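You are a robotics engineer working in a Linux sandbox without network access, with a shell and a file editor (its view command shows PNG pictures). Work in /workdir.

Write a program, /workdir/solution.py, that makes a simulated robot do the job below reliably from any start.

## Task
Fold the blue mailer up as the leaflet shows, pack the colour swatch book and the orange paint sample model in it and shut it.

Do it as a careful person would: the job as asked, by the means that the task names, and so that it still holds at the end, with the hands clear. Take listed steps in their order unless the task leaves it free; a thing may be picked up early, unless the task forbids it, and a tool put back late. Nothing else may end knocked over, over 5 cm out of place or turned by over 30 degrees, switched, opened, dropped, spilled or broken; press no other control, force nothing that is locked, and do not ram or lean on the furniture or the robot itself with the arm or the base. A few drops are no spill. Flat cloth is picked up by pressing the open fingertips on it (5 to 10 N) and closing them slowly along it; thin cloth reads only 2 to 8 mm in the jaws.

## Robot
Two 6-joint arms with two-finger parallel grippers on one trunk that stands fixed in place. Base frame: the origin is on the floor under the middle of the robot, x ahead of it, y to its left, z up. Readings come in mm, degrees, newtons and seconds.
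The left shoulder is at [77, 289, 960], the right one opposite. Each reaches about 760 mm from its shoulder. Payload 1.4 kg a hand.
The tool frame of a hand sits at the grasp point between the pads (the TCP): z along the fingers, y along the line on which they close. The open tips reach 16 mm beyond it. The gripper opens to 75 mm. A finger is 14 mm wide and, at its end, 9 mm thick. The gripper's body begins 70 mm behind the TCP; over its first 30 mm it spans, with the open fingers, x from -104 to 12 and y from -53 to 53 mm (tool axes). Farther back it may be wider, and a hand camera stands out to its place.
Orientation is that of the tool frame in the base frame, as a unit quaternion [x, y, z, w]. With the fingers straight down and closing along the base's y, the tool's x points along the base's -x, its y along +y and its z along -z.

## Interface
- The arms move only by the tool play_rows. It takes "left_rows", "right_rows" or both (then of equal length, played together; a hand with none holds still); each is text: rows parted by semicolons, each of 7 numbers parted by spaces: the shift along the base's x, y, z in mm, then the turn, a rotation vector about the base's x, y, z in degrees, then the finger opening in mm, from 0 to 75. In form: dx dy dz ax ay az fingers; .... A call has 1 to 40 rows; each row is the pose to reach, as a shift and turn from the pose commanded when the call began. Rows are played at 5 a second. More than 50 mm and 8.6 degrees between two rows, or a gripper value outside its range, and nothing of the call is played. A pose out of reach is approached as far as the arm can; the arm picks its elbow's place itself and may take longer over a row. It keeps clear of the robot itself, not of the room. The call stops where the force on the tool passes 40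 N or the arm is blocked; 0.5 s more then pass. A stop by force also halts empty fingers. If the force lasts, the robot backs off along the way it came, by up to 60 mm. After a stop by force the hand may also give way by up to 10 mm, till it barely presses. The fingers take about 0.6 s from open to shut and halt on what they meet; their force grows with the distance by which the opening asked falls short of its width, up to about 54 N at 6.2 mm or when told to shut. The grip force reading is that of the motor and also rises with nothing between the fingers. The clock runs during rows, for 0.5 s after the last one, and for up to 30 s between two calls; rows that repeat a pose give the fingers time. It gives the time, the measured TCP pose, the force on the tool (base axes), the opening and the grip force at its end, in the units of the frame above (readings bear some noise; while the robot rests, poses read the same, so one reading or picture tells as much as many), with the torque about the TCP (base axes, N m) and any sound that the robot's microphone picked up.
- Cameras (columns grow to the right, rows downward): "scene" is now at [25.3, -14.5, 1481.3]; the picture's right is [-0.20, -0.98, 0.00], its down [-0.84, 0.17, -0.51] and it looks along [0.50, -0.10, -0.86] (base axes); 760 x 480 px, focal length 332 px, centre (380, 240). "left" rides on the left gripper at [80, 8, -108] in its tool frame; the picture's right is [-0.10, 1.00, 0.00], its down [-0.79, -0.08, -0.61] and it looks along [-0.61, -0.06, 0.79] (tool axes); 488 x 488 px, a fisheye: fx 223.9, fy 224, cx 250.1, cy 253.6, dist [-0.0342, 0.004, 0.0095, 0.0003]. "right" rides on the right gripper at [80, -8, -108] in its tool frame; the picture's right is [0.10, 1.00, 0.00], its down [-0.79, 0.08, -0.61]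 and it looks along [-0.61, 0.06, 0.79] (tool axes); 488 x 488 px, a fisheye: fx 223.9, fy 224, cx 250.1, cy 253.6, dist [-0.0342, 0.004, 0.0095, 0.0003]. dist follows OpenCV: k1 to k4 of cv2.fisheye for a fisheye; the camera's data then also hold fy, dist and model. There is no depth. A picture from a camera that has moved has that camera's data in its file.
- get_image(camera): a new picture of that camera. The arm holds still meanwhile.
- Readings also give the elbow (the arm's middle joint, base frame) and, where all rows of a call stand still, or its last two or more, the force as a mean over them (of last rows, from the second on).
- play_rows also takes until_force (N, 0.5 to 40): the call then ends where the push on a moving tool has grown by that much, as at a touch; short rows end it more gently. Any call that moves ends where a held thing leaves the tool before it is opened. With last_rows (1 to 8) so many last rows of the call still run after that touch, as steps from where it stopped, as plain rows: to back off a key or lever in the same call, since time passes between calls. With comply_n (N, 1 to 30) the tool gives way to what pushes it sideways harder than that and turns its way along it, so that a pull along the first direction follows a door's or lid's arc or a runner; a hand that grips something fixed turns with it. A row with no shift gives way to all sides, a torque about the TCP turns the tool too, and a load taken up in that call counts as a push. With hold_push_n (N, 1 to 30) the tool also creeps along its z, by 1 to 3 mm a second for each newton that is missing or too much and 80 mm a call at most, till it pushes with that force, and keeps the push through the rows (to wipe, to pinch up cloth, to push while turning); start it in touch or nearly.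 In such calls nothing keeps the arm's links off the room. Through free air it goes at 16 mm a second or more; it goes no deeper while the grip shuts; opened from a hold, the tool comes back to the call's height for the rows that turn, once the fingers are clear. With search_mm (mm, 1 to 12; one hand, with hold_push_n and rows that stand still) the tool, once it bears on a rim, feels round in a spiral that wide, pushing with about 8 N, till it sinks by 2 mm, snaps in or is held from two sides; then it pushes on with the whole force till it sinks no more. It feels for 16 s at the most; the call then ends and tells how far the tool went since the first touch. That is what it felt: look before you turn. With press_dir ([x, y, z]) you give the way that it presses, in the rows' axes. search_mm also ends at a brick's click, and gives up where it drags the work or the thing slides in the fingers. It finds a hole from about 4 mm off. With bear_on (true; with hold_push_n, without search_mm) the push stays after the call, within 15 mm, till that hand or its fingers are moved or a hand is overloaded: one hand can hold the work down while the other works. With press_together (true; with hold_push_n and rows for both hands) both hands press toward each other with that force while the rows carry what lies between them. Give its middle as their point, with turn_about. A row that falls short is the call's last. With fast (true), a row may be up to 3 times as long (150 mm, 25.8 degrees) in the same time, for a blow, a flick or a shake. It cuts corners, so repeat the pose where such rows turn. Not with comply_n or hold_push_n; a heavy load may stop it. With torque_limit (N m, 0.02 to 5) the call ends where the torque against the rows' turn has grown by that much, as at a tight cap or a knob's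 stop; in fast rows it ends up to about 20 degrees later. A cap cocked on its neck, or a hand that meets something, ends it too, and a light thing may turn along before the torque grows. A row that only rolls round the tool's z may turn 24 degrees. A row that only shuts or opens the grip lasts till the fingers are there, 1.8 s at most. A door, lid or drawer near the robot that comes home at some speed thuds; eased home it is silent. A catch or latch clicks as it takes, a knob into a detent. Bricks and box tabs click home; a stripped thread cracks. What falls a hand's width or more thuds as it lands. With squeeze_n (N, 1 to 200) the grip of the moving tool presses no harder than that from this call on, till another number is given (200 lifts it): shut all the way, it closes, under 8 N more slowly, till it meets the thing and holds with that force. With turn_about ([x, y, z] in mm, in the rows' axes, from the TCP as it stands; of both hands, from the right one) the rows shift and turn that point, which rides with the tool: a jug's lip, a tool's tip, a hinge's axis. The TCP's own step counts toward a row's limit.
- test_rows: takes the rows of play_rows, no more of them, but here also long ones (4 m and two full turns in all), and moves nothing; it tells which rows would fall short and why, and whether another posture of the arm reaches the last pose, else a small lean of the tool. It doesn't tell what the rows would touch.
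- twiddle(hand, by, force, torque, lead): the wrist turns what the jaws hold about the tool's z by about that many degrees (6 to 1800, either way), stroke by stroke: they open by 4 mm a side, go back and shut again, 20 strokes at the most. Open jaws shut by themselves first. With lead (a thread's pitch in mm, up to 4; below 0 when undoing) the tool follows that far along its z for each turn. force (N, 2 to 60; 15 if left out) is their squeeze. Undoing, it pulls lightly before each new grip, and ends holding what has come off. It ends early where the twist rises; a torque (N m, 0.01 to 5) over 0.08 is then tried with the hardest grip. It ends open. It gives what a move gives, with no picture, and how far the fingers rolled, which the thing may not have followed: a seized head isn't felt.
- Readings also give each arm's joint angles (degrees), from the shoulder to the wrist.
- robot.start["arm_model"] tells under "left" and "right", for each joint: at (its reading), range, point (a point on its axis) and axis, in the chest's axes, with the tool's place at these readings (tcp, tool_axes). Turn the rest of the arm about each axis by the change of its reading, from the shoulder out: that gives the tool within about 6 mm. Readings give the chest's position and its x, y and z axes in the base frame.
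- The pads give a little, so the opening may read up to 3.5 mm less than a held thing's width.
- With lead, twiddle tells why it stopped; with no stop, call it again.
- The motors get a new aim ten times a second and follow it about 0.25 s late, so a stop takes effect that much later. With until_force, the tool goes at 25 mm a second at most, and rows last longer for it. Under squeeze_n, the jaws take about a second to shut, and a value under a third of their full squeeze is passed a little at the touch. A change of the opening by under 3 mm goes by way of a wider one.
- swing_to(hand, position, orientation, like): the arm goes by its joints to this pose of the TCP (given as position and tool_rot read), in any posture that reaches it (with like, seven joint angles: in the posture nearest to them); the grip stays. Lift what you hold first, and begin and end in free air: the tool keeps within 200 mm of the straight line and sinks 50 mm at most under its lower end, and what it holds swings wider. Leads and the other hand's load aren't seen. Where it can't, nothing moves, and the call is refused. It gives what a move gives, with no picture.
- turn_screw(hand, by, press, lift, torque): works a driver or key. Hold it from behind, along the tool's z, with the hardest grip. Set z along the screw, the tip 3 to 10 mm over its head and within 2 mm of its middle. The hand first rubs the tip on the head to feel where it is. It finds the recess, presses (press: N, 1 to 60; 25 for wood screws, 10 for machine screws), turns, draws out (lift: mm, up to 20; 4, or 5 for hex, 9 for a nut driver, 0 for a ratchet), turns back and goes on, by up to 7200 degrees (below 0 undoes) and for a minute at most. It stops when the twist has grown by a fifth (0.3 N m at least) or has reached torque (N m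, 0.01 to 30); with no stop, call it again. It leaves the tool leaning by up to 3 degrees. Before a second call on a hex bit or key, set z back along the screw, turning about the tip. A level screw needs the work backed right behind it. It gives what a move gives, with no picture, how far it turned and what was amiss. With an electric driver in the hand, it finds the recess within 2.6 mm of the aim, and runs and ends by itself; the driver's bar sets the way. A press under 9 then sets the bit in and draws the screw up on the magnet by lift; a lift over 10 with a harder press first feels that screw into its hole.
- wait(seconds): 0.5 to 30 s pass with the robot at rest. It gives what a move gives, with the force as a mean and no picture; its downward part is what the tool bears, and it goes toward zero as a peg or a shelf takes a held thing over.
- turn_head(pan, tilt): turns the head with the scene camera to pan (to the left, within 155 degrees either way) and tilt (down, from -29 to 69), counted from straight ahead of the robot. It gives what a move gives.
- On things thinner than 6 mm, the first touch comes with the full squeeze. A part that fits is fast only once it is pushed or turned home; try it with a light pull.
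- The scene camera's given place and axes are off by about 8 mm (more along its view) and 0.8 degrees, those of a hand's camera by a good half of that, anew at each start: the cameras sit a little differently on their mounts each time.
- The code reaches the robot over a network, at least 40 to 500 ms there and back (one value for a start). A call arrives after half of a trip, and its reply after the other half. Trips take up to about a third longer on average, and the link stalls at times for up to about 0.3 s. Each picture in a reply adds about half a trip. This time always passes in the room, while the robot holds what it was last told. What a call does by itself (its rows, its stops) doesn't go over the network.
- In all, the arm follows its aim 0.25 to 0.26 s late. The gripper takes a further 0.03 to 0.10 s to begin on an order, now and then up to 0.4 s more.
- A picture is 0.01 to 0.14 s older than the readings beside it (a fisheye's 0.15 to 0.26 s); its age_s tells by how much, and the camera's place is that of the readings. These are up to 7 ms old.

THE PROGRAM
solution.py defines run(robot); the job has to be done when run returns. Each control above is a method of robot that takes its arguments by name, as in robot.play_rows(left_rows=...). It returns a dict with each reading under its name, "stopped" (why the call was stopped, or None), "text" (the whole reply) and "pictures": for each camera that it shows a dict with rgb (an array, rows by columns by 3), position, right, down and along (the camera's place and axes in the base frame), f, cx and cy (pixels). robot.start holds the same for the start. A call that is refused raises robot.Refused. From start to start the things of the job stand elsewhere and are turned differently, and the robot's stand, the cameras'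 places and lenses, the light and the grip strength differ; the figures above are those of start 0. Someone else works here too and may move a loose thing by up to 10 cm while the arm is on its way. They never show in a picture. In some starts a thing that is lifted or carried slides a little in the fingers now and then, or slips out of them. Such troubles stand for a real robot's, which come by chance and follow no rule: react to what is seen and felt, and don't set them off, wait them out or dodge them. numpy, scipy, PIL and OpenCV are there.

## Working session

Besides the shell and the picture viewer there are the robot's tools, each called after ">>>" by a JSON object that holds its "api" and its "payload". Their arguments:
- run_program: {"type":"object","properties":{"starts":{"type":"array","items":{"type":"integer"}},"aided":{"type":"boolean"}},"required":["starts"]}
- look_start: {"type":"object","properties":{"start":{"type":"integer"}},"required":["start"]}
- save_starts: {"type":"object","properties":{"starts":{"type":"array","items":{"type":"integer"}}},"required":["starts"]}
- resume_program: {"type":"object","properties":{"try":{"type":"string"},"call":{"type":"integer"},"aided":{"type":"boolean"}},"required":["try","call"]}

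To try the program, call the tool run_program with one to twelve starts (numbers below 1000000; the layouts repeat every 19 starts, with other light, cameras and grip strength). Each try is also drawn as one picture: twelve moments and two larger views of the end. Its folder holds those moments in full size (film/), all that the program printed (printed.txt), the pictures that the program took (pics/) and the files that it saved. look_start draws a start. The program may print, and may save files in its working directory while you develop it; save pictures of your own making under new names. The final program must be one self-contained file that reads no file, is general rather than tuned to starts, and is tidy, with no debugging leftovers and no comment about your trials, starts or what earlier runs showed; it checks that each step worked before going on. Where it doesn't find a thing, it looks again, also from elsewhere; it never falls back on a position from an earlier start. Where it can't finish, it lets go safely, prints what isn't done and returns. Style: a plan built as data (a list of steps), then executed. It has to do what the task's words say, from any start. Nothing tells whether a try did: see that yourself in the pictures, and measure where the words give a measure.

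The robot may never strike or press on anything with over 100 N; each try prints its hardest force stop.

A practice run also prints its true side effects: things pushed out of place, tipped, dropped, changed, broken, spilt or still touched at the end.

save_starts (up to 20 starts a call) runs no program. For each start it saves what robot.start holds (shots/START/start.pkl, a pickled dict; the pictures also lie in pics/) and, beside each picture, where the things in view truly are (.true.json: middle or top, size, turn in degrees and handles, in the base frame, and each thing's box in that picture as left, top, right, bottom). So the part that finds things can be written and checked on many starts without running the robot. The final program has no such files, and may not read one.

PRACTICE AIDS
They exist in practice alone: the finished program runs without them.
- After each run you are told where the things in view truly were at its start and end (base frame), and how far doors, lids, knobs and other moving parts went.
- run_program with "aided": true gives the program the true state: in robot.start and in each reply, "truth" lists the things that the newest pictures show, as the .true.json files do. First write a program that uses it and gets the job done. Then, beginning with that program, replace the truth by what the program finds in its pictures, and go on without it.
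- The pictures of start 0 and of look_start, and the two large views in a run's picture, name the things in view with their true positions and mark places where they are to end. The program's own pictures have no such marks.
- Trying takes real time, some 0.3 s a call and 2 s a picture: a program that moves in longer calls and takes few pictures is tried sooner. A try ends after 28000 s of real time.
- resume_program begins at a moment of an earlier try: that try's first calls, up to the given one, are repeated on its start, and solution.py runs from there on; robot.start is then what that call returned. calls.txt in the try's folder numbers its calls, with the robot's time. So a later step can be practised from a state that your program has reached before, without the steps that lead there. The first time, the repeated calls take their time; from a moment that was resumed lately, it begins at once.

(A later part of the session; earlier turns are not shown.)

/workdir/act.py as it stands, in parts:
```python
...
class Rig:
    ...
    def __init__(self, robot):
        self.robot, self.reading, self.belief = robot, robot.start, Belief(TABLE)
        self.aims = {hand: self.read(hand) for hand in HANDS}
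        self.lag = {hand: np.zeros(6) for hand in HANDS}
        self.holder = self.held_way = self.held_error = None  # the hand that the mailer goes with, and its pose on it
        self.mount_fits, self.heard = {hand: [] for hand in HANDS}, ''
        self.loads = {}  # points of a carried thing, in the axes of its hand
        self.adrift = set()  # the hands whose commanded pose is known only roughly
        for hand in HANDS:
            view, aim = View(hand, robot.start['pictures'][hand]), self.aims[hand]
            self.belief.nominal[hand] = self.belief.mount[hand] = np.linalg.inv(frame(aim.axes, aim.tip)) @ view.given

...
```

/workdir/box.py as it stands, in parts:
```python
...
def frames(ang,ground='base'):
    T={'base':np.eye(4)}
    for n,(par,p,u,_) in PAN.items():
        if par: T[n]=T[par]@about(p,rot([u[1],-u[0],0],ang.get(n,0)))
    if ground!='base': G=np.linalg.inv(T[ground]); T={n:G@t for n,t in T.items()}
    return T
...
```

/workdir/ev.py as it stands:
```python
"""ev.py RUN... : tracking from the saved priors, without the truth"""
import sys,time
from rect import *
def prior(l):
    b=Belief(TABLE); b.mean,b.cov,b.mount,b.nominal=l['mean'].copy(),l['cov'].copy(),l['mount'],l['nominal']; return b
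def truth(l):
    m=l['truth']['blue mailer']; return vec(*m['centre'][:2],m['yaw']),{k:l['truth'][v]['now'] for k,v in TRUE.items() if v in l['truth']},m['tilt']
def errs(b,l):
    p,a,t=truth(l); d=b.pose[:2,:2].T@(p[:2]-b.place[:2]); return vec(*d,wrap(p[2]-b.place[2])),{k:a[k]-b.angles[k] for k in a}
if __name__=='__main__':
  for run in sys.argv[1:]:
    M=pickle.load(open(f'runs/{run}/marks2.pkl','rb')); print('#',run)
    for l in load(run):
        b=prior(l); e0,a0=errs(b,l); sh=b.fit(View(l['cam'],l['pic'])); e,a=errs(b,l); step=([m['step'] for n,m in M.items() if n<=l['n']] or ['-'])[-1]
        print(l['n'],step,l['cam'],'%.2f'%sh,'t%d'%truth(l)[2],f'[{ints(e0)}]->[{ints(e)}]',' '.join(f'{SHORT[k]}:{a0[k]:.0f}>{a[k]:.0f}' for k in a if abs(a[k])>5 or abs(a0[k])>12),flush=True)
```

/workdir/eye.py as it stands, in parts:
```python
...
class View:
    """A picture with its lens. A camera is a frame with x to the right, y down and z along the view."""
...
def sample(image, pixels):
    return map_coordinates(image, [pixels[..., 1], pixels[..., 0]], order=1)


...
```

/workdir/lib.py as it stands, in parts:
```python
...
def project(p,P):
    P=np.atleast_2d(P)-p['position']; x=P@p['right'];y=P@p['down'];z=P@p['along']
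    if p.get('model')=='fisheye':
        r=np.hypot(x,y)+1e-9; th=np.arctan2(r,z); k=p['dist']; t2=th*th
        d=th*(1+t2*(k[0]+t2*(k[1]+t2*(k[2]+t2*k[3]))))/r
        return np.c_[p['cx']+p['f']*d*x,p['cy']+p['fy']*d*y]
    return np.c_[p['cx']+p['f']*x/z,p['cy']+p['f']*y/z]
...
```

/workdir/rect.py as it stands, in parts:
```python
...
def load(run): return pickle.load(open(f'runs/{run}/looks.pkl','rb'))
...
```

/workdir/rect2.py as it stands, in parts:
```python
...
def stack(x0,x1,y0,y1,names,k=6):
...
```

View /workdir/v/allstarts.png

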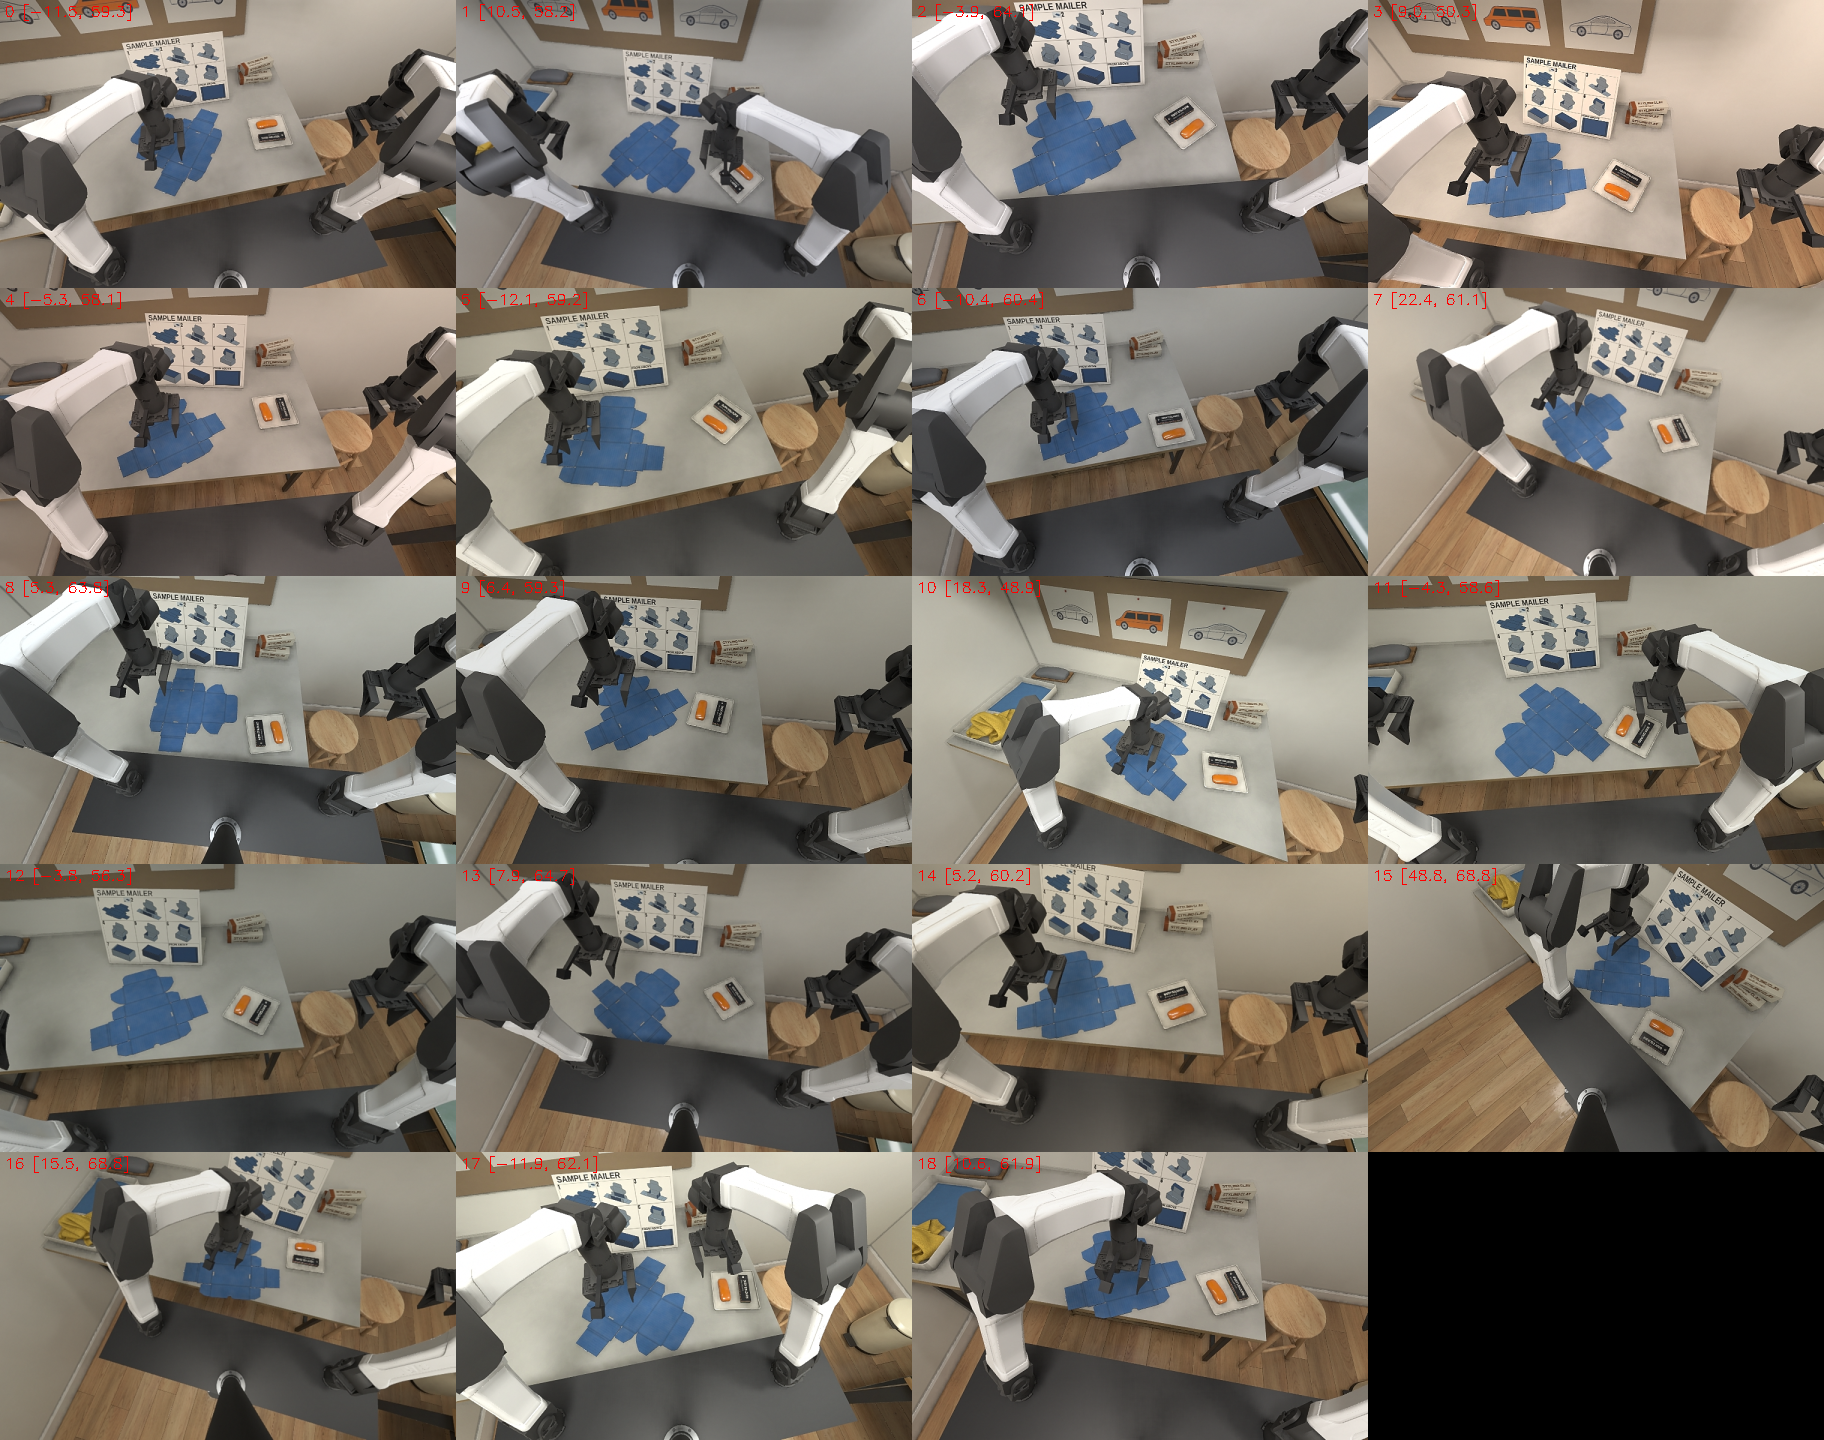

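```bash
cd /workdir; cat > mv.py <<'E'
import pickle,glob,numpy as np,re
for f in sorted(glob.glob('runs/0[23]*/log.pkl')):
    try: L=pickle.load(open(f,'rb'))
    except Exception: continue
    last={}
    for n,(c,k,r) in enumerate(L,1):
        for t in r.get('truth') or []:
            nm=t['name']
            if 'centre' not in t or 'moves' in t: continue
            p=np.array(t['centre'])
            if nm in last and 'left_position' in r:
                d=np.linalg.norm(p-last[nm][0]); near=min(np.linalg.norm(np.array(r[h+'_position'])-q) for h in('left','right') for q in (p,last[nm][0]))
                low=min(r[h+'_position'][2] for h in('left','right')); op=min(r[h+'_opening'] for h in ('left','right'))
                if d>15 and (near>130 and nm!='blue mailer' or nm=='blue mailer' and low>790 and op>6): print(f[5:-8],n,last[nm][1],nm[:14],last[nm][0],p,t.get('yaw'),'near %.0f low %.0f'%(near,low))
            last[nm]=(p,n)
E
python3 mv.py | head -70; grep -l "left the tool" runs/03*/printed.txt | head -3; python3 - <<'E'
import pickle,glob,collections
C=collections.Counter()
for f in sorted(glob.glob('/workdir/runs/03[6-9]*/log.pkl')):
    L=pickle.load(open(f,'rb'))
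    for n,(c,k,r) in enumerate(L,1):
        if r.get('stopped') and 'left the tool' in r['stopped']:
            h='left' if 'left_rows' in k else 'right'; print(f[14:-8],n,r['stopped'][:70],'op %.1f'%r[h+'_opening'], 'before %.1f'%next(x[2][h+'_opening'] for x in L[n-2::-1] if h+'_opening' in x[2]))
E
```

```text
036_start19 28 stopped in row 18 (left hand): the held thing left the tool; the comma op 55.8 before 75.0
036_start24 196 stopped in row 1 (left hand): the held thing left the tool; the comman op 22.6 before 34.7
036_start26 207 stopped in row 1 (left hand): the held thing left the tool; the comman op 23.0 before 34.2
036_start31 202 stopped in row 1 (left hand): the held thing left the tool; the comman op 22.6 before 34.6
036_start31 204 stopped in row 6 (left hand): the held thing left the tool; the comman op 10.3 before 22.4
037_start24 30 stopped in row 10 (left hand): the held thing left the tool; the comma op 49.8 before 57.5
037_start24 189 stopped in row 1 (left hand): the held thing left the tool; the comman op 23.0 before 33.7
037_start27 185 stopped in row 1 (left hand): the held thing left the tool; the comman op 22.6 before 34.7
037_start31 293 stopped in row 1 (right hand): the held thing left the tool; the comma op 23.3 before 32.3
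037_start31 295 stopped in row 8 (right hand): the held thing left the tool; the comma op 12.8 before 22.9
037_start37 186 stopped in row 1 (left hand): the held thing left the tool; the comman op 25.2 before 34.4
037_start37 187 stopped in row 1 (left hand): the held thing left the tool; the comman op 25.8 before 25.2
037_start37 188 stopped in row 1 (left hand): the held thing left the tool; the comman op 22.2 before 25.8
038_start19 480 stopped in row 1 (left hand): the held thing left the tool; the comman op 30.6 before 31.0
038_start24 292 stopped in row 1 (right hand): the held thing left the tool; the comma op 22.3 before 34.0
038_start28 31 stopped in row 2 (left hand): the held thing left the tool; the comman op 50.1 before 53.5
038_start28 194 stopped in row 1 (left hand): the held thing left the tool; the comman op 25.0 before 34.5
038_start28 461 stopped in row 1 (left hand): the held thing left the tool; the comman op 41.7 before 43.4
038_start29 190 stopped in row 1 (left hand): the held thing left the tool; the comman op 22.5 before 33.7
038_start31 194 stopped in row 6 (left hand): the held thing left the tool; the comman op 12.3 before 20.5
038_start36 309 stopped in row 1 (right hand): the held thing left the tool; the comma op 22.4 before 34.4
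038_start36 457 stopped in row 4 (left hand): the held thing left the tool; the comman op 31.4 before 35.3
038_start36 463 stopped in row 4 (left hand): the held thing left the tool; the comman op 35.7 before 34.0
038_start36 464 stopped in row 1 (left hand): the held thing left the tool; the comman op 32.5 before 35.7
038_start36 508 stopped in row 3 (left hand): the held thing left the tool; the comman op 34.8 before 37.1
038_start61 292 stopped in row 1 (right hand): the held thing left the tool; the comma op 22.3 before 32.5
038_start61 445 stopped in row 1 (left hand): the held thing left the tool; the comman op 36.9 before 36.9
039_start58 210 stopped in row 1 (left hand): the held thing left the tool; the comman op 23.3 before 34.4
039_start58 211 stopped in row 2 (left hand): the held thing left the tool; the comman op 2.1 before 2.1
039_start58 323 stopped in row 1 (right hand): the held thing left the tool; the comma op 22.5 before 33.7
039_start61 19 stopped in row 2 (left hand): the held thing left the tool; the comman op 49.6 before 57.4
039_start65 191 stopped in row 1 (left hand): the held thing left the tool; the comman op 22.6 before 33.7
039_start65 193 stopped in row 1 (left hand): the held thing left the tool; the comman op 22.6 before 22.6
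039_start66 302 stopped in row 1 (right hand): the held thing left the tool; the comma op 22.7 before 34.5
039_start69 192 stopped in row 1 (left hand): the held thing left the tool; the comman op 22.9 before 34.7
039_start75 294 stopped in row 1 (right hand): the held thing left the tool; the comma op 23.1 before 34.5Traceback (most recent call last):
  File "/workdir/mv.py", line 6, in <module>
    for n,(c,k,r) in enumerate(L,1):
          ^^^^^^^
ValueError: too many values to unpack (expected 3)
```

```bash
cd /workdir; sed -i 's/for n,(c,k,r) in enumerate(L,1):/for n,e in enumerate(L,1):\n        r=e[-1] if isinstance(e[-1],dict) else {}/' mv.py; python3 mv.py | head -50; python3 - <<'E'
import time
from ev import *
L=load('039_start62'); print(len(L))
for l in L[:3]+L[20:22]:
    t=time.time(); v=View(l['cam'],l['pic']); t1=time.time(); b=prior(l); sh=b.fit(v); print(l['cam'],round(t1-t,3),round(time.time()-t1,3),sh)
t=time.time()
for _ in range(100): b.frames()
print((time.time()-t)*10,'ms frames')
E
cat runs/039_start62/printed.txt | tail -5; ls runs/039_start62
```

```text
029_start19 164 163 blue mailer [493.  57. 750.] [504.  51. 741.] -109.0 near 118 low 839
029_start24 176 175 blue mailer [442. 128. 751.] [461. 122. 741.] -85.0 near 119 low 843
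029_start29 181 180 blue mailer [445. 128. 754.] [459. 121. 741.] -89.0 near 119 low 843
029_start61 164 163 blue mailer [465.  82. 754.] [487.  72. 741.] -102.0 near 119 low 848
030_start24 140 92 white sample t [ 488. -260.  745.] [ 500. -279.  745.] -152.0 near 232 low 898
031_start4 125 124 blue mailer [459. 206. 760.] [481. 223. 742.] -75.0 near 112 low 842
034_start19 196 195 blue mailer [431. 101. 758.] [420. 103. 741.] -93.0 near 111 low 842
034_start28 311 162 white sample t [514. -44. 745.] [538. -33. 745.] 178.0 near 184 low 902
034_start28 348 347 blue mailer [340. -71. 741.] [353. -38. 741.] -56.0 near 205 low 844
034_start28 350 349 blue mailer [353. -38. 741.] [352. -27. 753.] -61.0 near 204 low 798
034_start28 361 361 sealed clay ca [ 821. -115.  762.] [ 856. -130.  807.] -76.0 near 325 low 835
034_start28 361 361 sealed clay ca [ 856. -130.  807.] [ 886. -125.  762.] -88.0 near 356 low 835
034_start28 363 362 sealed clay ca [ 886. -125.  762.] [ 821. -115.  762.] -93.0 near 315 low 766
034_start28 363 363 sealed clay ca [ 821. -115.  762.] [ 856. -130.  807.] -76.0 near 315 low 766
034_start28 363 363 sealed clay ca [ 856. -130.  807.] [ 886. -125.  762.] -88.0 near 356 low 766
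034_start28 364 363 sealed clay ca [ 886. -125.  762.] [ 821. -115.  762.] -93.0 near 316 low 763
034_start28 364 364 sealed clay ca [ 821. -115.  762.] [ 856. -130.  807.] -76.0 near 316 low 763
034_start28 364 364 sealed clay ca [ 856. -130.  807.] [ 886. -125.  762.] -88.0 near 357 low 763
034_start28 365 364 sealed clay ca [ 886. -125.  762.] [ 821. -115.  762.] -93.0 near 330 low 843
034_start28 365 365 sealed clay ca [ 821. -115.  762.] [ 856. -130.  807.] -76.0 near 330 low 843
034_start28 365 365 sealed clay ca [ 856. -130.  807.] [ 886. -125.  762.] -88.0 near 360 low 843
034_start31 124 123 orange paint s [ 529. -110.  753.] [ 544. -120.  753.] 142.0 near 241 low 783
034_start31 224 120 white sample t [ 507. -143.  745.] [ 519. -164.  745.] 139.0 near 388 low 939
034_start37 198 197 blue mailer [451. 125. 760.] [443. 124. 741.] -94.0 near 115 low 847
035_start19 197 196 blue mailer [425.  91. 741.] [415.  66. 741.] -89.0 near 137 low 842
035_start26 214 213 blue mailer [407. 193. 744.] [288. 325. 741.] -94.0 near 208 low 908
035_start26 251 250 blue mailer [398. 218. 742.] [336. 272. 742.] -85.0 near 257 low 927
035_start27 30 29 blue mailer [423. 260. 742.] [442. 236. 742.] -180.0 near 106 low 799
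035_start27 157 156 colour swatch  [ 315. -107.  752.] [ 298. -114.  752.] 13.0 near 233 low 789
035_start27 193 192 blue mailer [402. 173. 741.] [239. 335. 858.] -82.0 near 100 low 908
035_start27 210 209 blue mailer [325. 356. 900.] [296. 376. 883.] -84.0 near 88 low 809
035_start27 212 211 blue mailer [296. 376. 883.] [287. 401. 879.] -90.0 near 88 low 800
035_start27 215 214 blue mailer [286. 402. 879.] [264. 385. 888.] -95.0 near 88 low 858
035_start33 69 68 blue mailer [431. 286. 742.] [445. 292. 742.] -73.0 near 112 low 797
036_start24 210 209 blue mailer [ 287. -347.  806.] [ 291. -345.  786.] 162.0 near 241 low 942
036_start26 220 219 blue mailer [371.  93. 764.] [367.  91. 744.] -82.0 near 263 low 941
036_start27 183 182 blue mailer [373. 199. 741.] [350. 253. 741.] -90.0 near 239 low 929
036_start29 394 393 colour swatch  [407. 158. 751.] [406. 116. 751.] -86.0 near 151 low 899
036_start29 394 393 orange paint s [397. 158. 768.] [396. 116. 769.] -91.0 near 137 low 899
036_start29 401 400 colour swatch  [406. 116. 751.] [427. 120. 751.] -86.0 near 166 low 900
036_start29 401 400 orange paint s [397. 116. 768.] [417. 120. 769.] -91.0 near 153 low 900
036_start29 428 427 colour swatch  [433. 125. 751.] [471. 127. 751.] -86.0 near 144 low 880
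036_start31 213 212 blue mailer [436. 205. 775.] [431. 206. 741.] -84.0 near 248 low 947
036_start61 303 303 sealed clay ca [ 871. -315.  762.] [ 906. -330.  807.] -76.0 near 320 low 846
036_start61 305 304 sealed clay ca [ 906. -330.  807.] [ 871. -315.  762.] -93.0 near 312 low 807
036_start61 305 305 sealed clay ca [ 871. -315.  762.] [ 906. -330.  807.] -76.0 near 312 low 807
036_start61 306 305 sealed clay ca [ 906. -330.  807.] [ 871. -315.  762.] -93.0 near 312 low 795
036_start61 306 306 sealed clay ca [ 871. -315.  762.] [ 906. -330.  807.] -76.0 near 312 low 795
036_start61 307 306 sealed clay ca [ 906. -330.  807.] [ 871. -315.  762.] -93.0 near 309 low 772
036_start61 307 307 sealed clay ca [ 871. -315.  762.] [ 906. -330.  807.] -76.0 near 309 low 772
72
scene 0.033 0.065 0.9918918918918919
right 0.018 0.08 0.9708029197080292
left 0.014 0.072 0.9841269841269841
scene 0.022 0.079 0.7760814249363868
left 0.013 0.083 0.9171779141104295
0.5304574966430664 ms frames
calls.txt
film
film.png
log.pkl
log.txt
looks.pkl
marks2.pkl
pics
printed.txt
solution.pyTraceback (most recent call last):
  File "/workdir/mv.py", line 15, in <module>
    if d>15 and (near>130 and nm!='blue mailer' or nm=='blue mailer' and low>790 and op>6): print(f[5:-8],n,last[nm][1],nm[:14],last[nm][0],p,t.get('yaw'),'near %.0f low %.0f'%(near,low))
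                                                                                            ~~~~~^^^^^^^^^^^^^^^^^^^^^^^^^^^^^^^^^^^^^^^^^^^^^^^^^^^^^^^^^^^^^^^^^^^^^^^^^^^^^^^^^^^^^^^^^^
BrokenPipeError: [Errno 32] Broken pipe
```

```bash
cd /workdir; python3 mv.py 2>/dev/null | grep -v "sealed" | awk '($4!="blue" || $2<22)' | sed -n 1,60p | cut -c1-130; grep -il "someone\|moved by\|slip" runs/*/printed.txt runs/*/calls.txt 2>/dev/null | head; head -c 600 runs/039_start62/calls.txt
```

```text
030_start24 140 92 white sample t [ 488. -260.  745.] [ 500. -279.  745.] -152.0 near 232 low 898
034_start28 311 162 white sample t [514. -44. 745.] [538. -33. 745.] 178.0 near 184 low 902
034_start31 124 123 orange paint s [ 529. -110.  753.] [ 544. -120.  753.] 142.0 near 241 low 783
034_start31 224 120 white sample t [ 507. -143.  745.] [ 519. -164.  745.] 139.0 near 388 low 939
035_start27 157 156 colour swatch  [ 315. -107.  752.] [ 298. -114.  752.] 13.0 near 233 low 789
036_start29 394 393 colour swatch  [407. 158. 751.] [406. 116. 751.] -86.0 near 151 low 899
036_start29 394 393 orange paint s [397. 158. 768.] [396. 116. 769.] -91.0 near 137 low 899
036_start29 401 400 colour swatch  [406. 116. 751.] [427. 120. 751.] -86.0 near 166 low 900
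036_start29 401 400 orange paint s [397. 116. 768.] [417. 120. 769.] -91.0 near 153 low 900
036_start29 428 427 colour swatch  [433. 125. 751.] [471. 127. 751.] -86.0 near 144 low 880
036_start61 364 363 colour swatch  [379. 141. 751.] [405.  85. 751.] -88.0 near 171 low 901
036_start61 364 363 orange paint s [385. 137. 768.] [410.  81. 769.] -87.0 near 154 low 901
036_start61 397 396 colour swatch  [408.  85. 751.] [433.  90. 751.] -85.0 near 148 low 892
036_start61 397 396 orange paint s [414.  82. 768.] [438.  86. 768.] -84.0 near 131 low 892
037_start19 359 358 colour swatch  [413.  85. 751.] [357.  88. 751.] 91.0 near 162 low 906
037_start19 359 358 orange paint s [416.  93. 768.] [360.  96. 768.] -91.0 near 143 low 906
037_start19 389 388 colour swatch  [356.  88. 751.] [410.  98. 751.] 63.0 near 174 low 905
037_start19 389 388 orange paint s [359.  96. 768.] [417. 104. 769.] -119.0 near 160 low 905
037_start24 354 353 colour swatch  [291. 228. 748.] [327. 198. 748.] -142.0 near 183 low 907
037_start25 357 356 colour swatch  [420. 108. 751.] [398. 111. 751.] -88.0 near 171 low 910
037_start25 357 356 orange paint s [418. 108. 768.] [397. 110. 769.] -88.0 near 155 low 910
037_start25 387 386 colour swatch  [397. 109. 751.] [426. 118. 751.] -126.0 near 170 low 901
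037_start25 387 386 orange paint s [396. 109. 768.] [425. 119. 768.] -125.0 near 156 low 901
037_start25 428 427 colour swatch  [404. 139. 751.] [415. 126. 751.] -113.0 near 349 low 940
037_start25 428 427 orange paint s [402. 140. 768.] [413. 127. 768.] -114.0 near 339 low 940
037_start26 421 420 colour swatch  [346. 166. 751.] [345. 141. 751.] -77.0 near 163 low 901
037_start26 421 420 orange paint s [350. 164. 768.] [349. 139. 769.] -77.0 near 146 low 901
037_start26 452 451 colour swatch  [344. 141. 751.] [395. 149. 751.] -124.0 near 179 low 914
037_start26 452 451 orange paint s [348. 139. 768.] [397. 145. 769.] -124.0 near 161 low 914
037_start26 493 492 colour swatch  [352. 166. 751.] [379. 120. 751.] -95.0 near 313 low 938
037_start26 493 492 orange paint s [358. 160. 768.] [386. 117. 768.] -97.0 near 309 low 938
037_start26 518 517 colour swatch  [369. 119. 751.] [353. 135. 751.] -92.0 near 162 low 906
037_start26 518 517 orange paint s [377. 116. 768.] [361. 132. 768.] -94.0 near 148 low 906
037_start29 359 358 colour swatch  [420. 146. 751.] [357. 142. 751.] -85.0 near 157 low 900
037_start29 359 358 orange paint s [419. 146. 768.] [357. 142. 768.] -85.0 near 141 low 900
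037_start29 389 388 colour swatch  [356. 141. 751.] [393. 150. 752.] -123.0 near 171 low 899
037_start29 389 388 orange paint s [355. 141. 768.] [393. 150. 769.] -123.0 near 156 low 899
037_start29 430 429 colour swatch  [361. 175. 751.] [379. 154. 751.] -103.0 near 310 low 944
037_start29 430 429 orange paint s [362. 174. 768.] [380. 154. 768.] -103.0 near 301 low 944
037_start29 459 458 colour swatch  [379. 155. 751.] [351. 158. 751.] -103.0 near 141 low 891
037_start31 329 328 colour swatch  [472. 135. 753.] [471. 103. 752.] -14.0 near 179 low 929
037_start31 353 352 colour swatch  [476. 102. 751.] [483. 119. 752.] -94.0 near 184 low 924
038_start19 363 362 colour swatch  [402. 105. 751.] [378. 106. 751.] 95.0 near 167 low 907
038_start19 363 362 orange paint s [400. 112. 768.] [376. 112. 769.] -86.0 near 149 low 907
038_start19 402 401 colour swatch  [385. 107. 751.] [459.  98. 751.] 134.0 near 212 low 943
038_start19 402 401 orange paint s [383. 113. 768.] [453. 101. 768.] -46.0 near 196 low 943
038_start19 429 428 colour swatch  [452.  91. 751.] [433.  80. 751.] 136.0 near 134 low 885
038_start19 439 438 colour swatch  [400.  53. 751.] [374.  40. 752.] 134.0 near 130 low 881
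038_start19 505 504 colour swatch  [267. -83. 751.] [315. -30. 775.] 138.0 near 370 low 943
038_start19 505 504 orange paint s [263. -78. 768.] [327. -14. 752.] -39.0 near 366 low 943
038_start24 403 402 colour swatch  [368.  95. 751.] [394.  89. 751.] -40.0 near 208 low 945
038_start24 403 402 orange paint s [368.  97. 769.] [393.  90. 769.] -42.0 near 192 low 945
038_start24 458 457 colour swatch  [308.   3. 751.] [332.  50. 751.] -32.0 near 400 low 947
038_start24 458 457 orange paint s [310.   7. 768.] [346.  74. 763.] -33.0 near 376 low 947
038_start25 365 364 colour swatch  [400. 122. 751.] [396.  81. 751.] -84.0 near 167 low 906
038_start25 365 364 orange paint s [402. 122. 768.] [399.  82. 769.] -85.0 near 150 low 906
038_start25 402 401 colour swatch  [394.  81. 751.] [441.  57. 751.] -45.0 near 210 low 945
038_start25 402 401 orange paint s [397.  82. 768.] [442.  59. 769.] -45.0 near 192 low 945
038_start25 430 429 colour swatch  [434.  47. 751.] [406.  34. 751.] -43.0 near 131 low 882
038_start25 440 439 colour swatch  [376.   8. 751.] [352.  -5. 751.] -48.0 near 133 low 884
1 2.8 s play_rows
2 3.0 s get_image
3 7.8 s play_rows
4 8.1 s get_image
5 12.2 s play_rows
6 13.5 s wait
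7 17.4 s play_rows
8 17.7 s get_image
9 19.0 s play_rows
10 20.0 s play_rows
11 21.0 s play_rows
12 23.2 s play_rows
13 24.3 s play_rows
14 25.2 s play_rows
15 26.3 s play_rows
16 28.9 s play_rows
17 30.3 s play_rows
18 34.0 s play_rows
19 36.6 s play_rows
20 37.8 s play_rows
21 38.1 s get_image
22 40.0 s play_rows
23 40.3 s get_image
24 41.6 s play_rows
25 42.6 s play_rows
26 43.6 s play_rows
27 44.6 s play_rows
28 47.2 s play_rows
29 48.6 s play_rows
30 52.3 s play_rows
31 55.1 s play_row
```

```bash
cd /workdir; cat > pk.py <<'E'
from rect import *
def step_of(run,n):
    M=pickle.load(open(f'runs/{run}/marks2.pkl','rb')); return ([m['step'] for k,m in M.items() if k<=n] or ['-'])[-1]
def mont(ims,cols,name='v/m.png'):
    h=max(i.shape[0] for i in ims); w=max(i.shape[1] for i in ims); ims=[np.pad(i,((0,h-i.shape[0]),(0,w-i.shape[1]),(0,0))) for i in ims]; ims+=[0*ims[0]]*(-len(ims)%cols)
    cv2.imwrite(name,np.vstack([np.hstack(ims[i:i+cols]) for i in range(0,len(ims),cols)])[...,::-1])
E
python3 - <<'E'
from pk import *
ims=[]
for run in ('039_start62','039_start69','039_start66'):
    k=0
    for l in load(run):
        st=step_of(run,l['n'])
        if st in('book','model') and l['cam']!='scene' and l['reading'][l['cam']+'_opening']>55 or st=='model' and l['cam']!='scene' and 30<l['reading'][l['cam']+'_opening']<43:
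            im=l['pic']['rgb'].copy(); cv2.putText(im,f"{run[9:]} {st} {l['n']}",(4,16),0,.5,(255,0,0),1); ims.append(im); k+=1
            if k==3: break
mont(ims,3)
E
```

```text
(no output)
```

View /workdir/v/m.png

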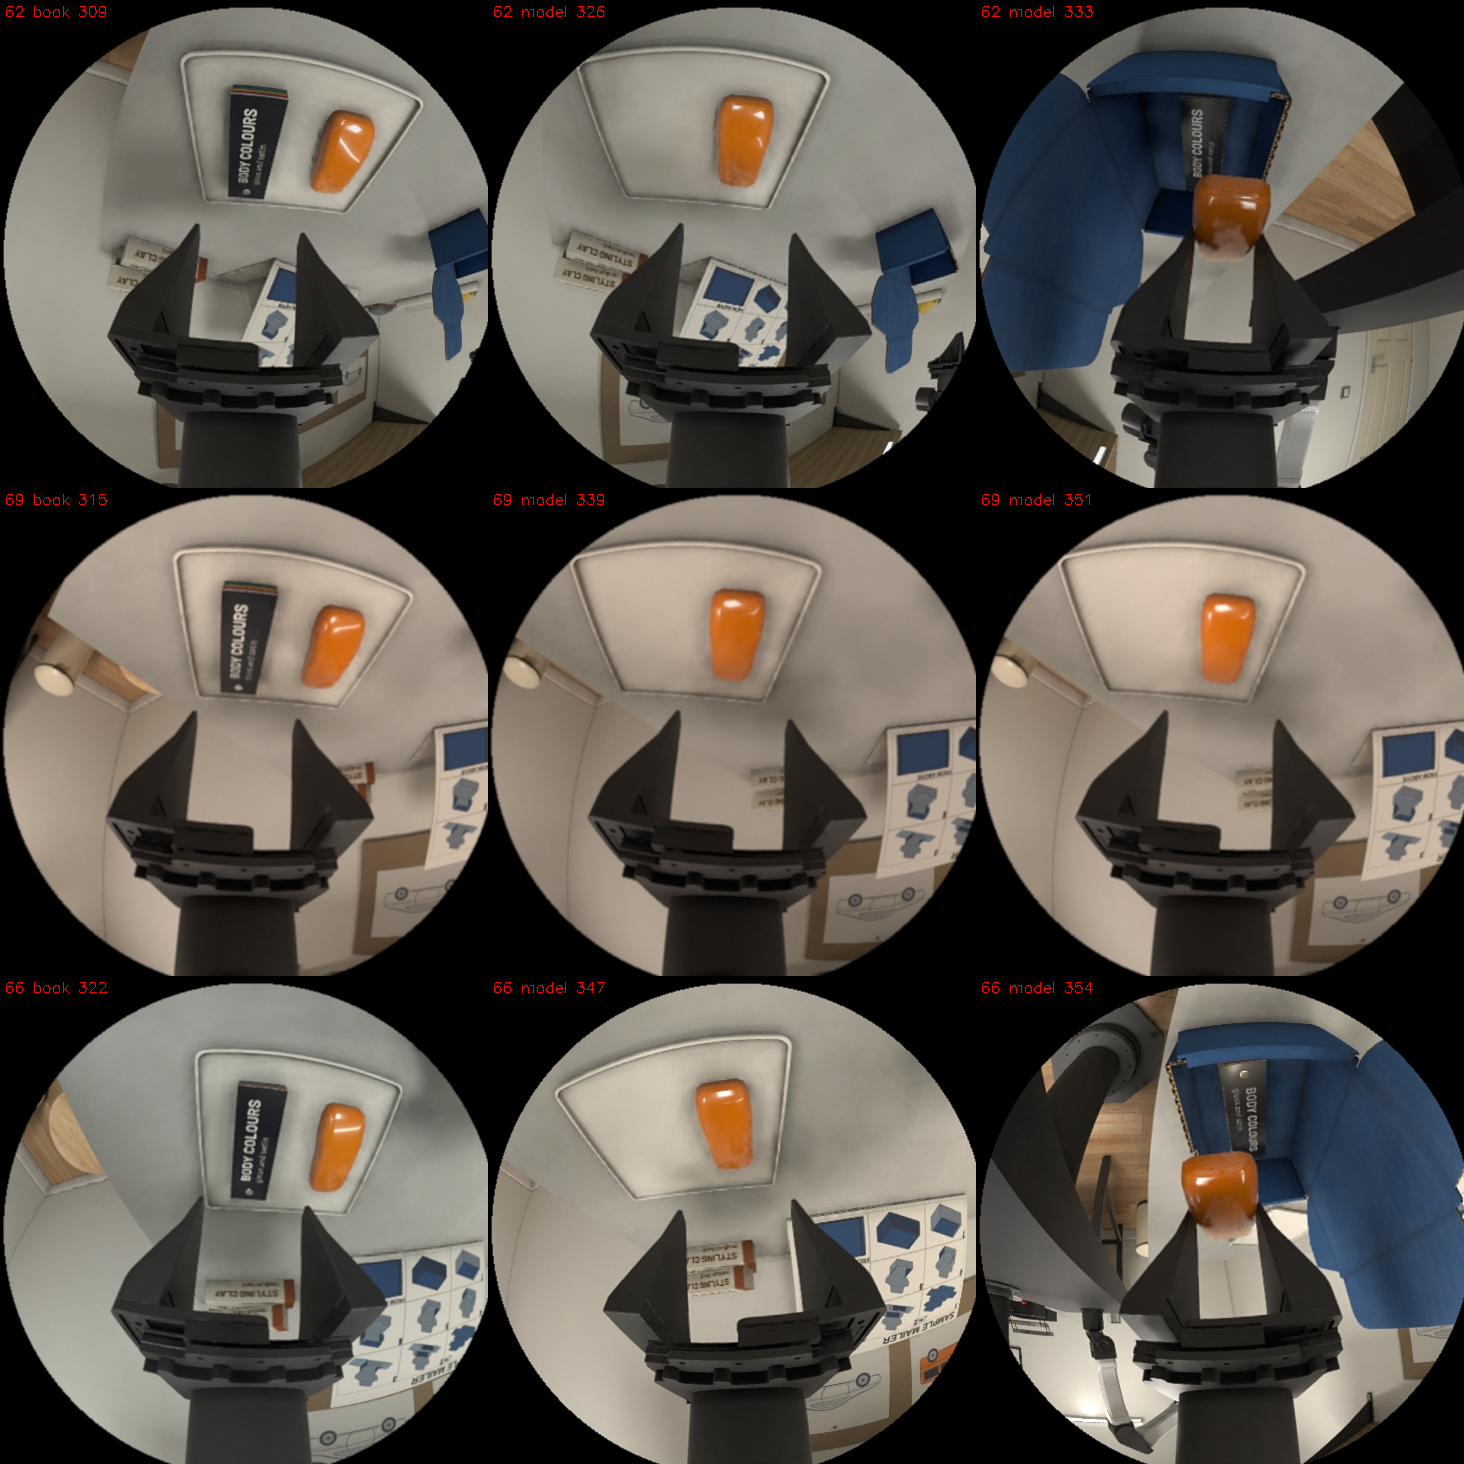

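```bash
cd /workdir; python3 - <<'E'
from pk import *
ims=[]
for k in (0,1,2,7,10,11,12,13,14,15,16,18):
    s=pickle.load(open(f'shots/{k}/start.pkl','rb')); v=View('scene',s['pictures']['scene'])
    xs,ys=np.meshgrid(np.arange(1000,100,-3),np.arange(800,-550,-3),indexing='ij')
    px=v.project(v.given,np.stack([xs,ys,0*xs+740],-1))
    im=np.stack([sample(v.rgb[...,c],px) for c in range(3)],-1); im=(np.clip(im*.8,0,1)*255).astype(np.uint8).copy()
    cv2.putText(im,str(k),(4,16),0,.6,(255,0,0),2); ims.append(im)
mont(ims,4)
E
```

```text
(no output)
```

View /workdir/v/m.png

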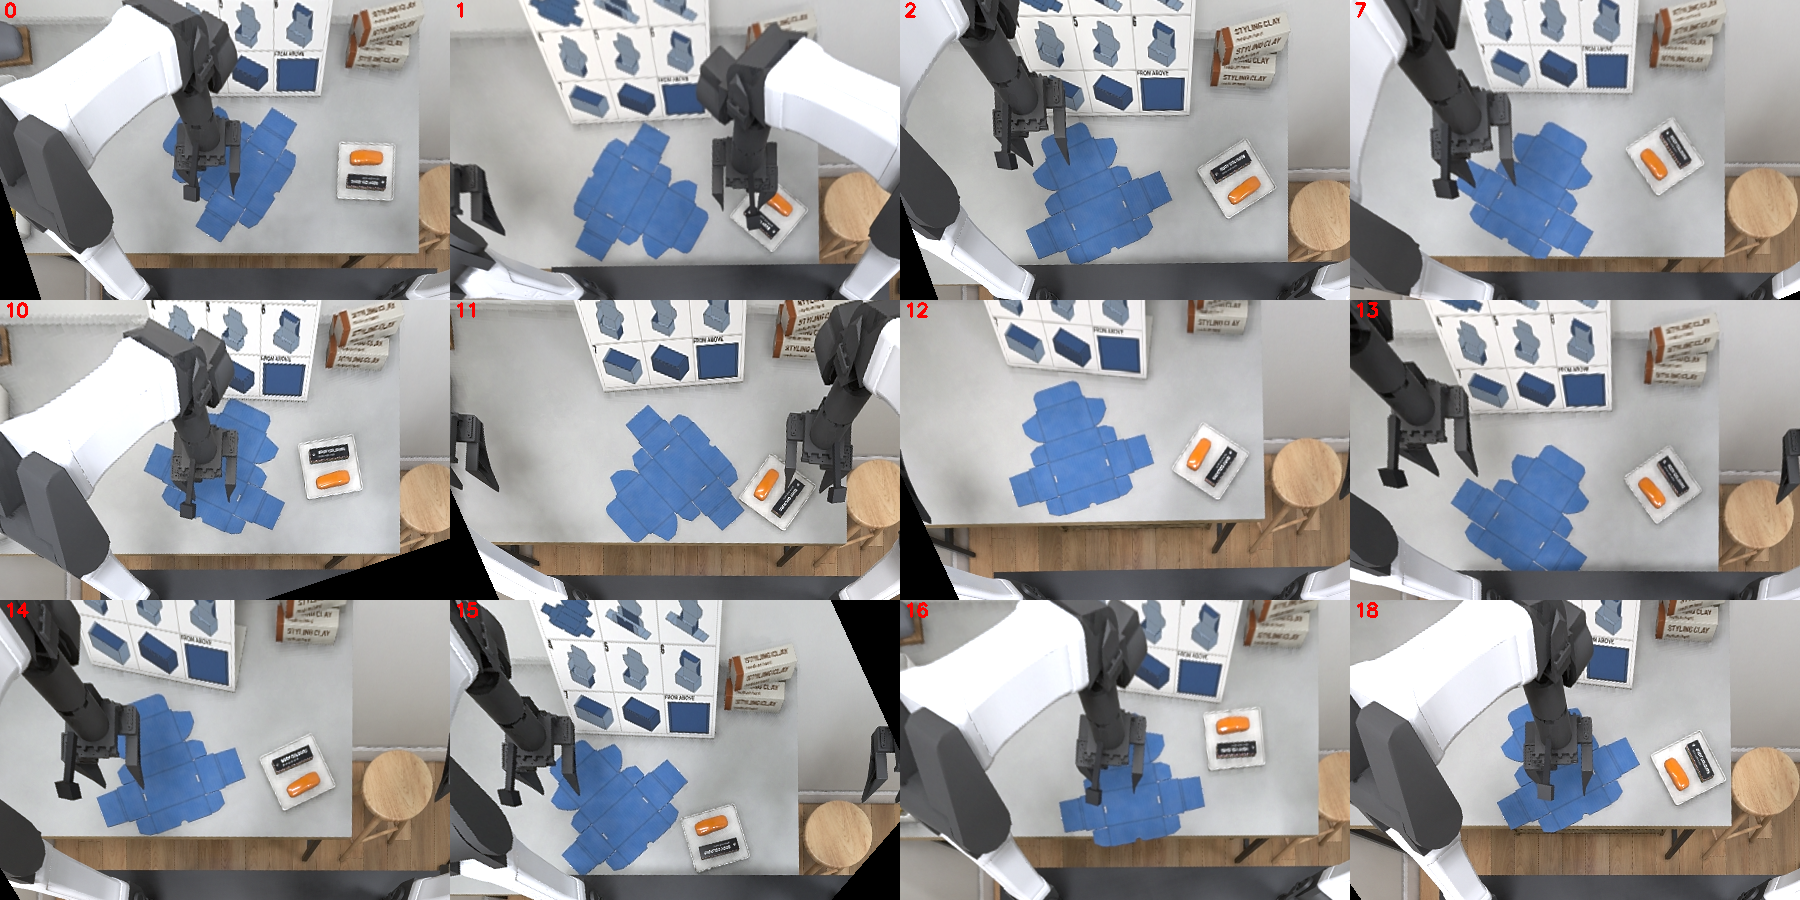

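```bash
cd /workdir; for r in runs/03[789]_start*; do echo -n "$(basename $r|sed 's/_start/:/') "; grep -a " lift \| squeezed " $r/log.txt | awk '{printf "%s%s ",substr($2,1,1),$3; for(i=4;i<=NF;i++) if($i~/^op/||$i~/^F=/) printf "%s ",$i}'; echo; done | cut -c1-150; grep -ah TROUBLE runs/03[789]_start*/log.txt | cut -c1-120 | sed 's/row [0-9]*//' | sort | uniq -c | sort -rn | head -30
```

```text
037:19 s7.9 op67 l7.8 op60 F=42 s7.5 op60 F=14 l8.8 op53 F=56 
037:24 s10.1 op66 l8.9 op59 F=43 s3.9 op58 F=14 l0.1 op11 F=12 
037:25 s10.3 op63 l8.6 op59 F=41 s2.1 op59 F=14 l7.9 op54 F=56 
037:26 s7.0 op66 l7.4 op60 F=40 s5.8 op61 F=13 l8.2 op55 F=54 
037:27 s9.3 op67 l7.8 op59 F=43 s10.0 op56 F=15 
037:29 s8.2 op67 l8.3 op58 F=40 s9.1 op63 F=14 l7.2 op57 F=56 
037:31 s9.7 op65 l9.1 op60 F=41 s5.2 op59 F=14 l8.5 op54 F=56 
037:33 s4.2 op59 l10.7 op0 s1.1 op59 l10.9 op0 s3.3 op62 l0.1 op12 s0.2 op54 s7.0 op60 l43.4 op0 s3.2 op54 
037:37 s10.7 op66 l0.0 op18 F=6 s7.0 op68 l7.1 op59 F=56 
037:61 s11.8 op65 l8.5 op58 F=47 s3.6 op62 F=17 l8.1 op53 F=60 
038:19 s11.3 op64 l7.9 op58 F=42 s1.7 op62 F=14 l7.5 op54 F=57 
038:20 s9.4 op64 l7.3 op58 F=43 s7.0 op60 F=15 l7.9 op53 F=58 
038:24 s8.4 op66 l8.8 op60 F=44 s4.4 op58 F=15 l8.2 op52 F=58 
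038:25 s11.8 op64 l7.9 op59 F=42 s8.5 op57 F=16 l7.5 op53 F=58 
038:26 s9.3 op66 l8.4 op58 F=40 s7.4 op62 F=13 l8.3 op55 F=54 
038:27 s6.7 op66 l8.2 op58 F=42 s3.4 op62 F=14 l7.7 op53 F=58 
038:28 s8.2 op65 l0.0 op23 F=11 s7.0 op61 l8.4 op54 F=58 
038:29 s10.4 op67 l7.8 op62 F=41 s9.0 op62 F=17 l8.7 op55 F=60 
038:31 s11.6 op64 l8.1 op60 F=42 s5.3 op63 F=14 l8.7 op55 F=57 
038:36 s8.7 op61 s6.0 op66 l7.6 op58 F=43 s2.3 op61 F=14 l7.3 op54 F=58 
038:37 s9.2 op62 l0.0 op32 F=18 s7.2 op60 l7.7 op51 F=60 
038:61 s8.0 op64 l8.1 op58 F=46 s8.2 op61 F=20 l9.1 op49 F=63 
039:57 s8.5 op67 l8.2 op60 F=43 s8.7 op64 F=14 l7.6 op54 F=58 
039:58 s11.6 op65 l0.1 op4 s10.9 op65 l0.0 op52 F=18 s3.6 op61 l0.1 op50 F=28 
039:61 s11.5 op65 l9.0 op57 F=47 s7.0 op59 F=16 l7.3 op52 F=59 
039:62 s10.2 op64 l9.1 op59 F=43 s3.9 op61 F=14 l7.2 op53 F=58 
039:63 s11.7 op65 l8.3 op60 F=42 s13.6 op58 F=14 l8.5 op53 F=56 
039:64 s9.0 op67 l8.5 op62 F=42 s6.4 op60 F=14 l8.5 op54 F=54 
039:65 s10.4 op66 l7.7 op60 F=44 s5.6 op62 F=15 l8.0 op54 F=59 
039:66 s10.0 op62 l0.0 op17 F=12 s3.9 op63 l8.1 op52 F=59 
039:67 s15.1 op66 l9.0 op61 F=42 s8.2 op61 F=17 l7.9 op55 F=60 
039:69 s9.7 op66 l8.6 op60 F=42 s6.0 op62 F=14 l8.2 op55 F=56 
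039:74 s2.9 op64 l7.9 op56 F=42 s6.4 op63 F=17 l10.1 op52 F=61 
039:75 s10.2 op65 l7.0 op59 F=47 s4.6 op59 F=17 l7.4 op51 F=60 
      2 TROUBLE right side the right arm fell short in  (row 1: the arm would meet the other arm; short by 8.0 m ['roll_sid
      2 TROUBLE right side the right arm fell short in  (row 1: the arm would meet the other arm; short by 5.0 m ['roll_sid
      2 TROUBLE right side the right arm fell short in  (row 1: the arm would meet the other arm; short by 3.0 m ['roll_sid
      2 TROUBLE right raise there is no place at which the hands reach the work ['raise_side:325', 'hold_side:288']
      2 TROUBLE right front ear there is no place at which the hands reach the work ['fold_ear:305', 'hold_side:288']
      2 TROUBLE model the model is not in the right hand ['pack:396']
      2 TROUBLE front stopped in  (left hand): the force on the tool passed its limit at 40 N (the readings ['fold_front:23
      2 TROUBLE flap there is no place at which the hands reach the work ['fold_flap:428', 'settle:85']
      1 TROUBLE tuck the left arm fell short in  (row 2: the arm would meet the robot's body; short by 6.0 ['tuck:468', 'ea
      1 TROUBLE tuck stopped in  (left hand): the force on the tool passed its limit at 43 N (the readings ['tuck:458', 'ea
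      1 TROUBLE tuck stopped in  (left hand): the force on the tool passed its limit at 40 N (the readings ['tuck:509', 'go
      1 TROUBLE right side the right arm fell short in  (row 1: the arm would meet the other arm; short by 7.0 m ['roll_sid
      1 TROUBLE right side the right arm fell short in  (row 1: the arm would meet the other arm; short by 4.0 m ['roll_sid
      1 TROUBLE right side the right arm fell short in  (row 1: the arm would meet the other arm; short by 10.0  ['roll_sid
      1 TROUBLE right back ear there is no place at which the hands reach the work ['fold_ear:302', 'settle:85']
      1 TROUBLE right back ear a pose is out of the right arm's reach ['fold_ear:302', 'settle:92']
      1 TROUBLE left wing there is no place at which the hands reach the work ['fold_wing:411', 'settle:85']
      1 TROUBLE left wing the right hand missed the lid panel ['fold_wing:413', 'settle:98']
      1 TROUBLE left wing a pose is out of the left arm's reach ['fold_wing:411', 'settle:89']
      1 TROUBLE left raise stopped in  (right hand): the force on the tool passed its limit at 40 N (the reading ['raise_si
      1 TROUBLE front the front panel stays flat ['fold_front:239', 'take:184']
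      1 TROUBLE book there is no place at which the hands reach the work ['pack:384', 'settle:85']
      1 TROUBLE book the right arm fell short in  (row 3: the arm would meet the robot's body; short by 5. ['pack:401', 'ea
      1 TROUBLE book the right arm fell short in  (row 2: the arm would meet the robot's body; short by 8. ['pack:405', 'pa
      1 TROUBLE book stopped in  (right hand): the arm was blocked; the commanded pose is now the measure ['pack:384', 'se
```

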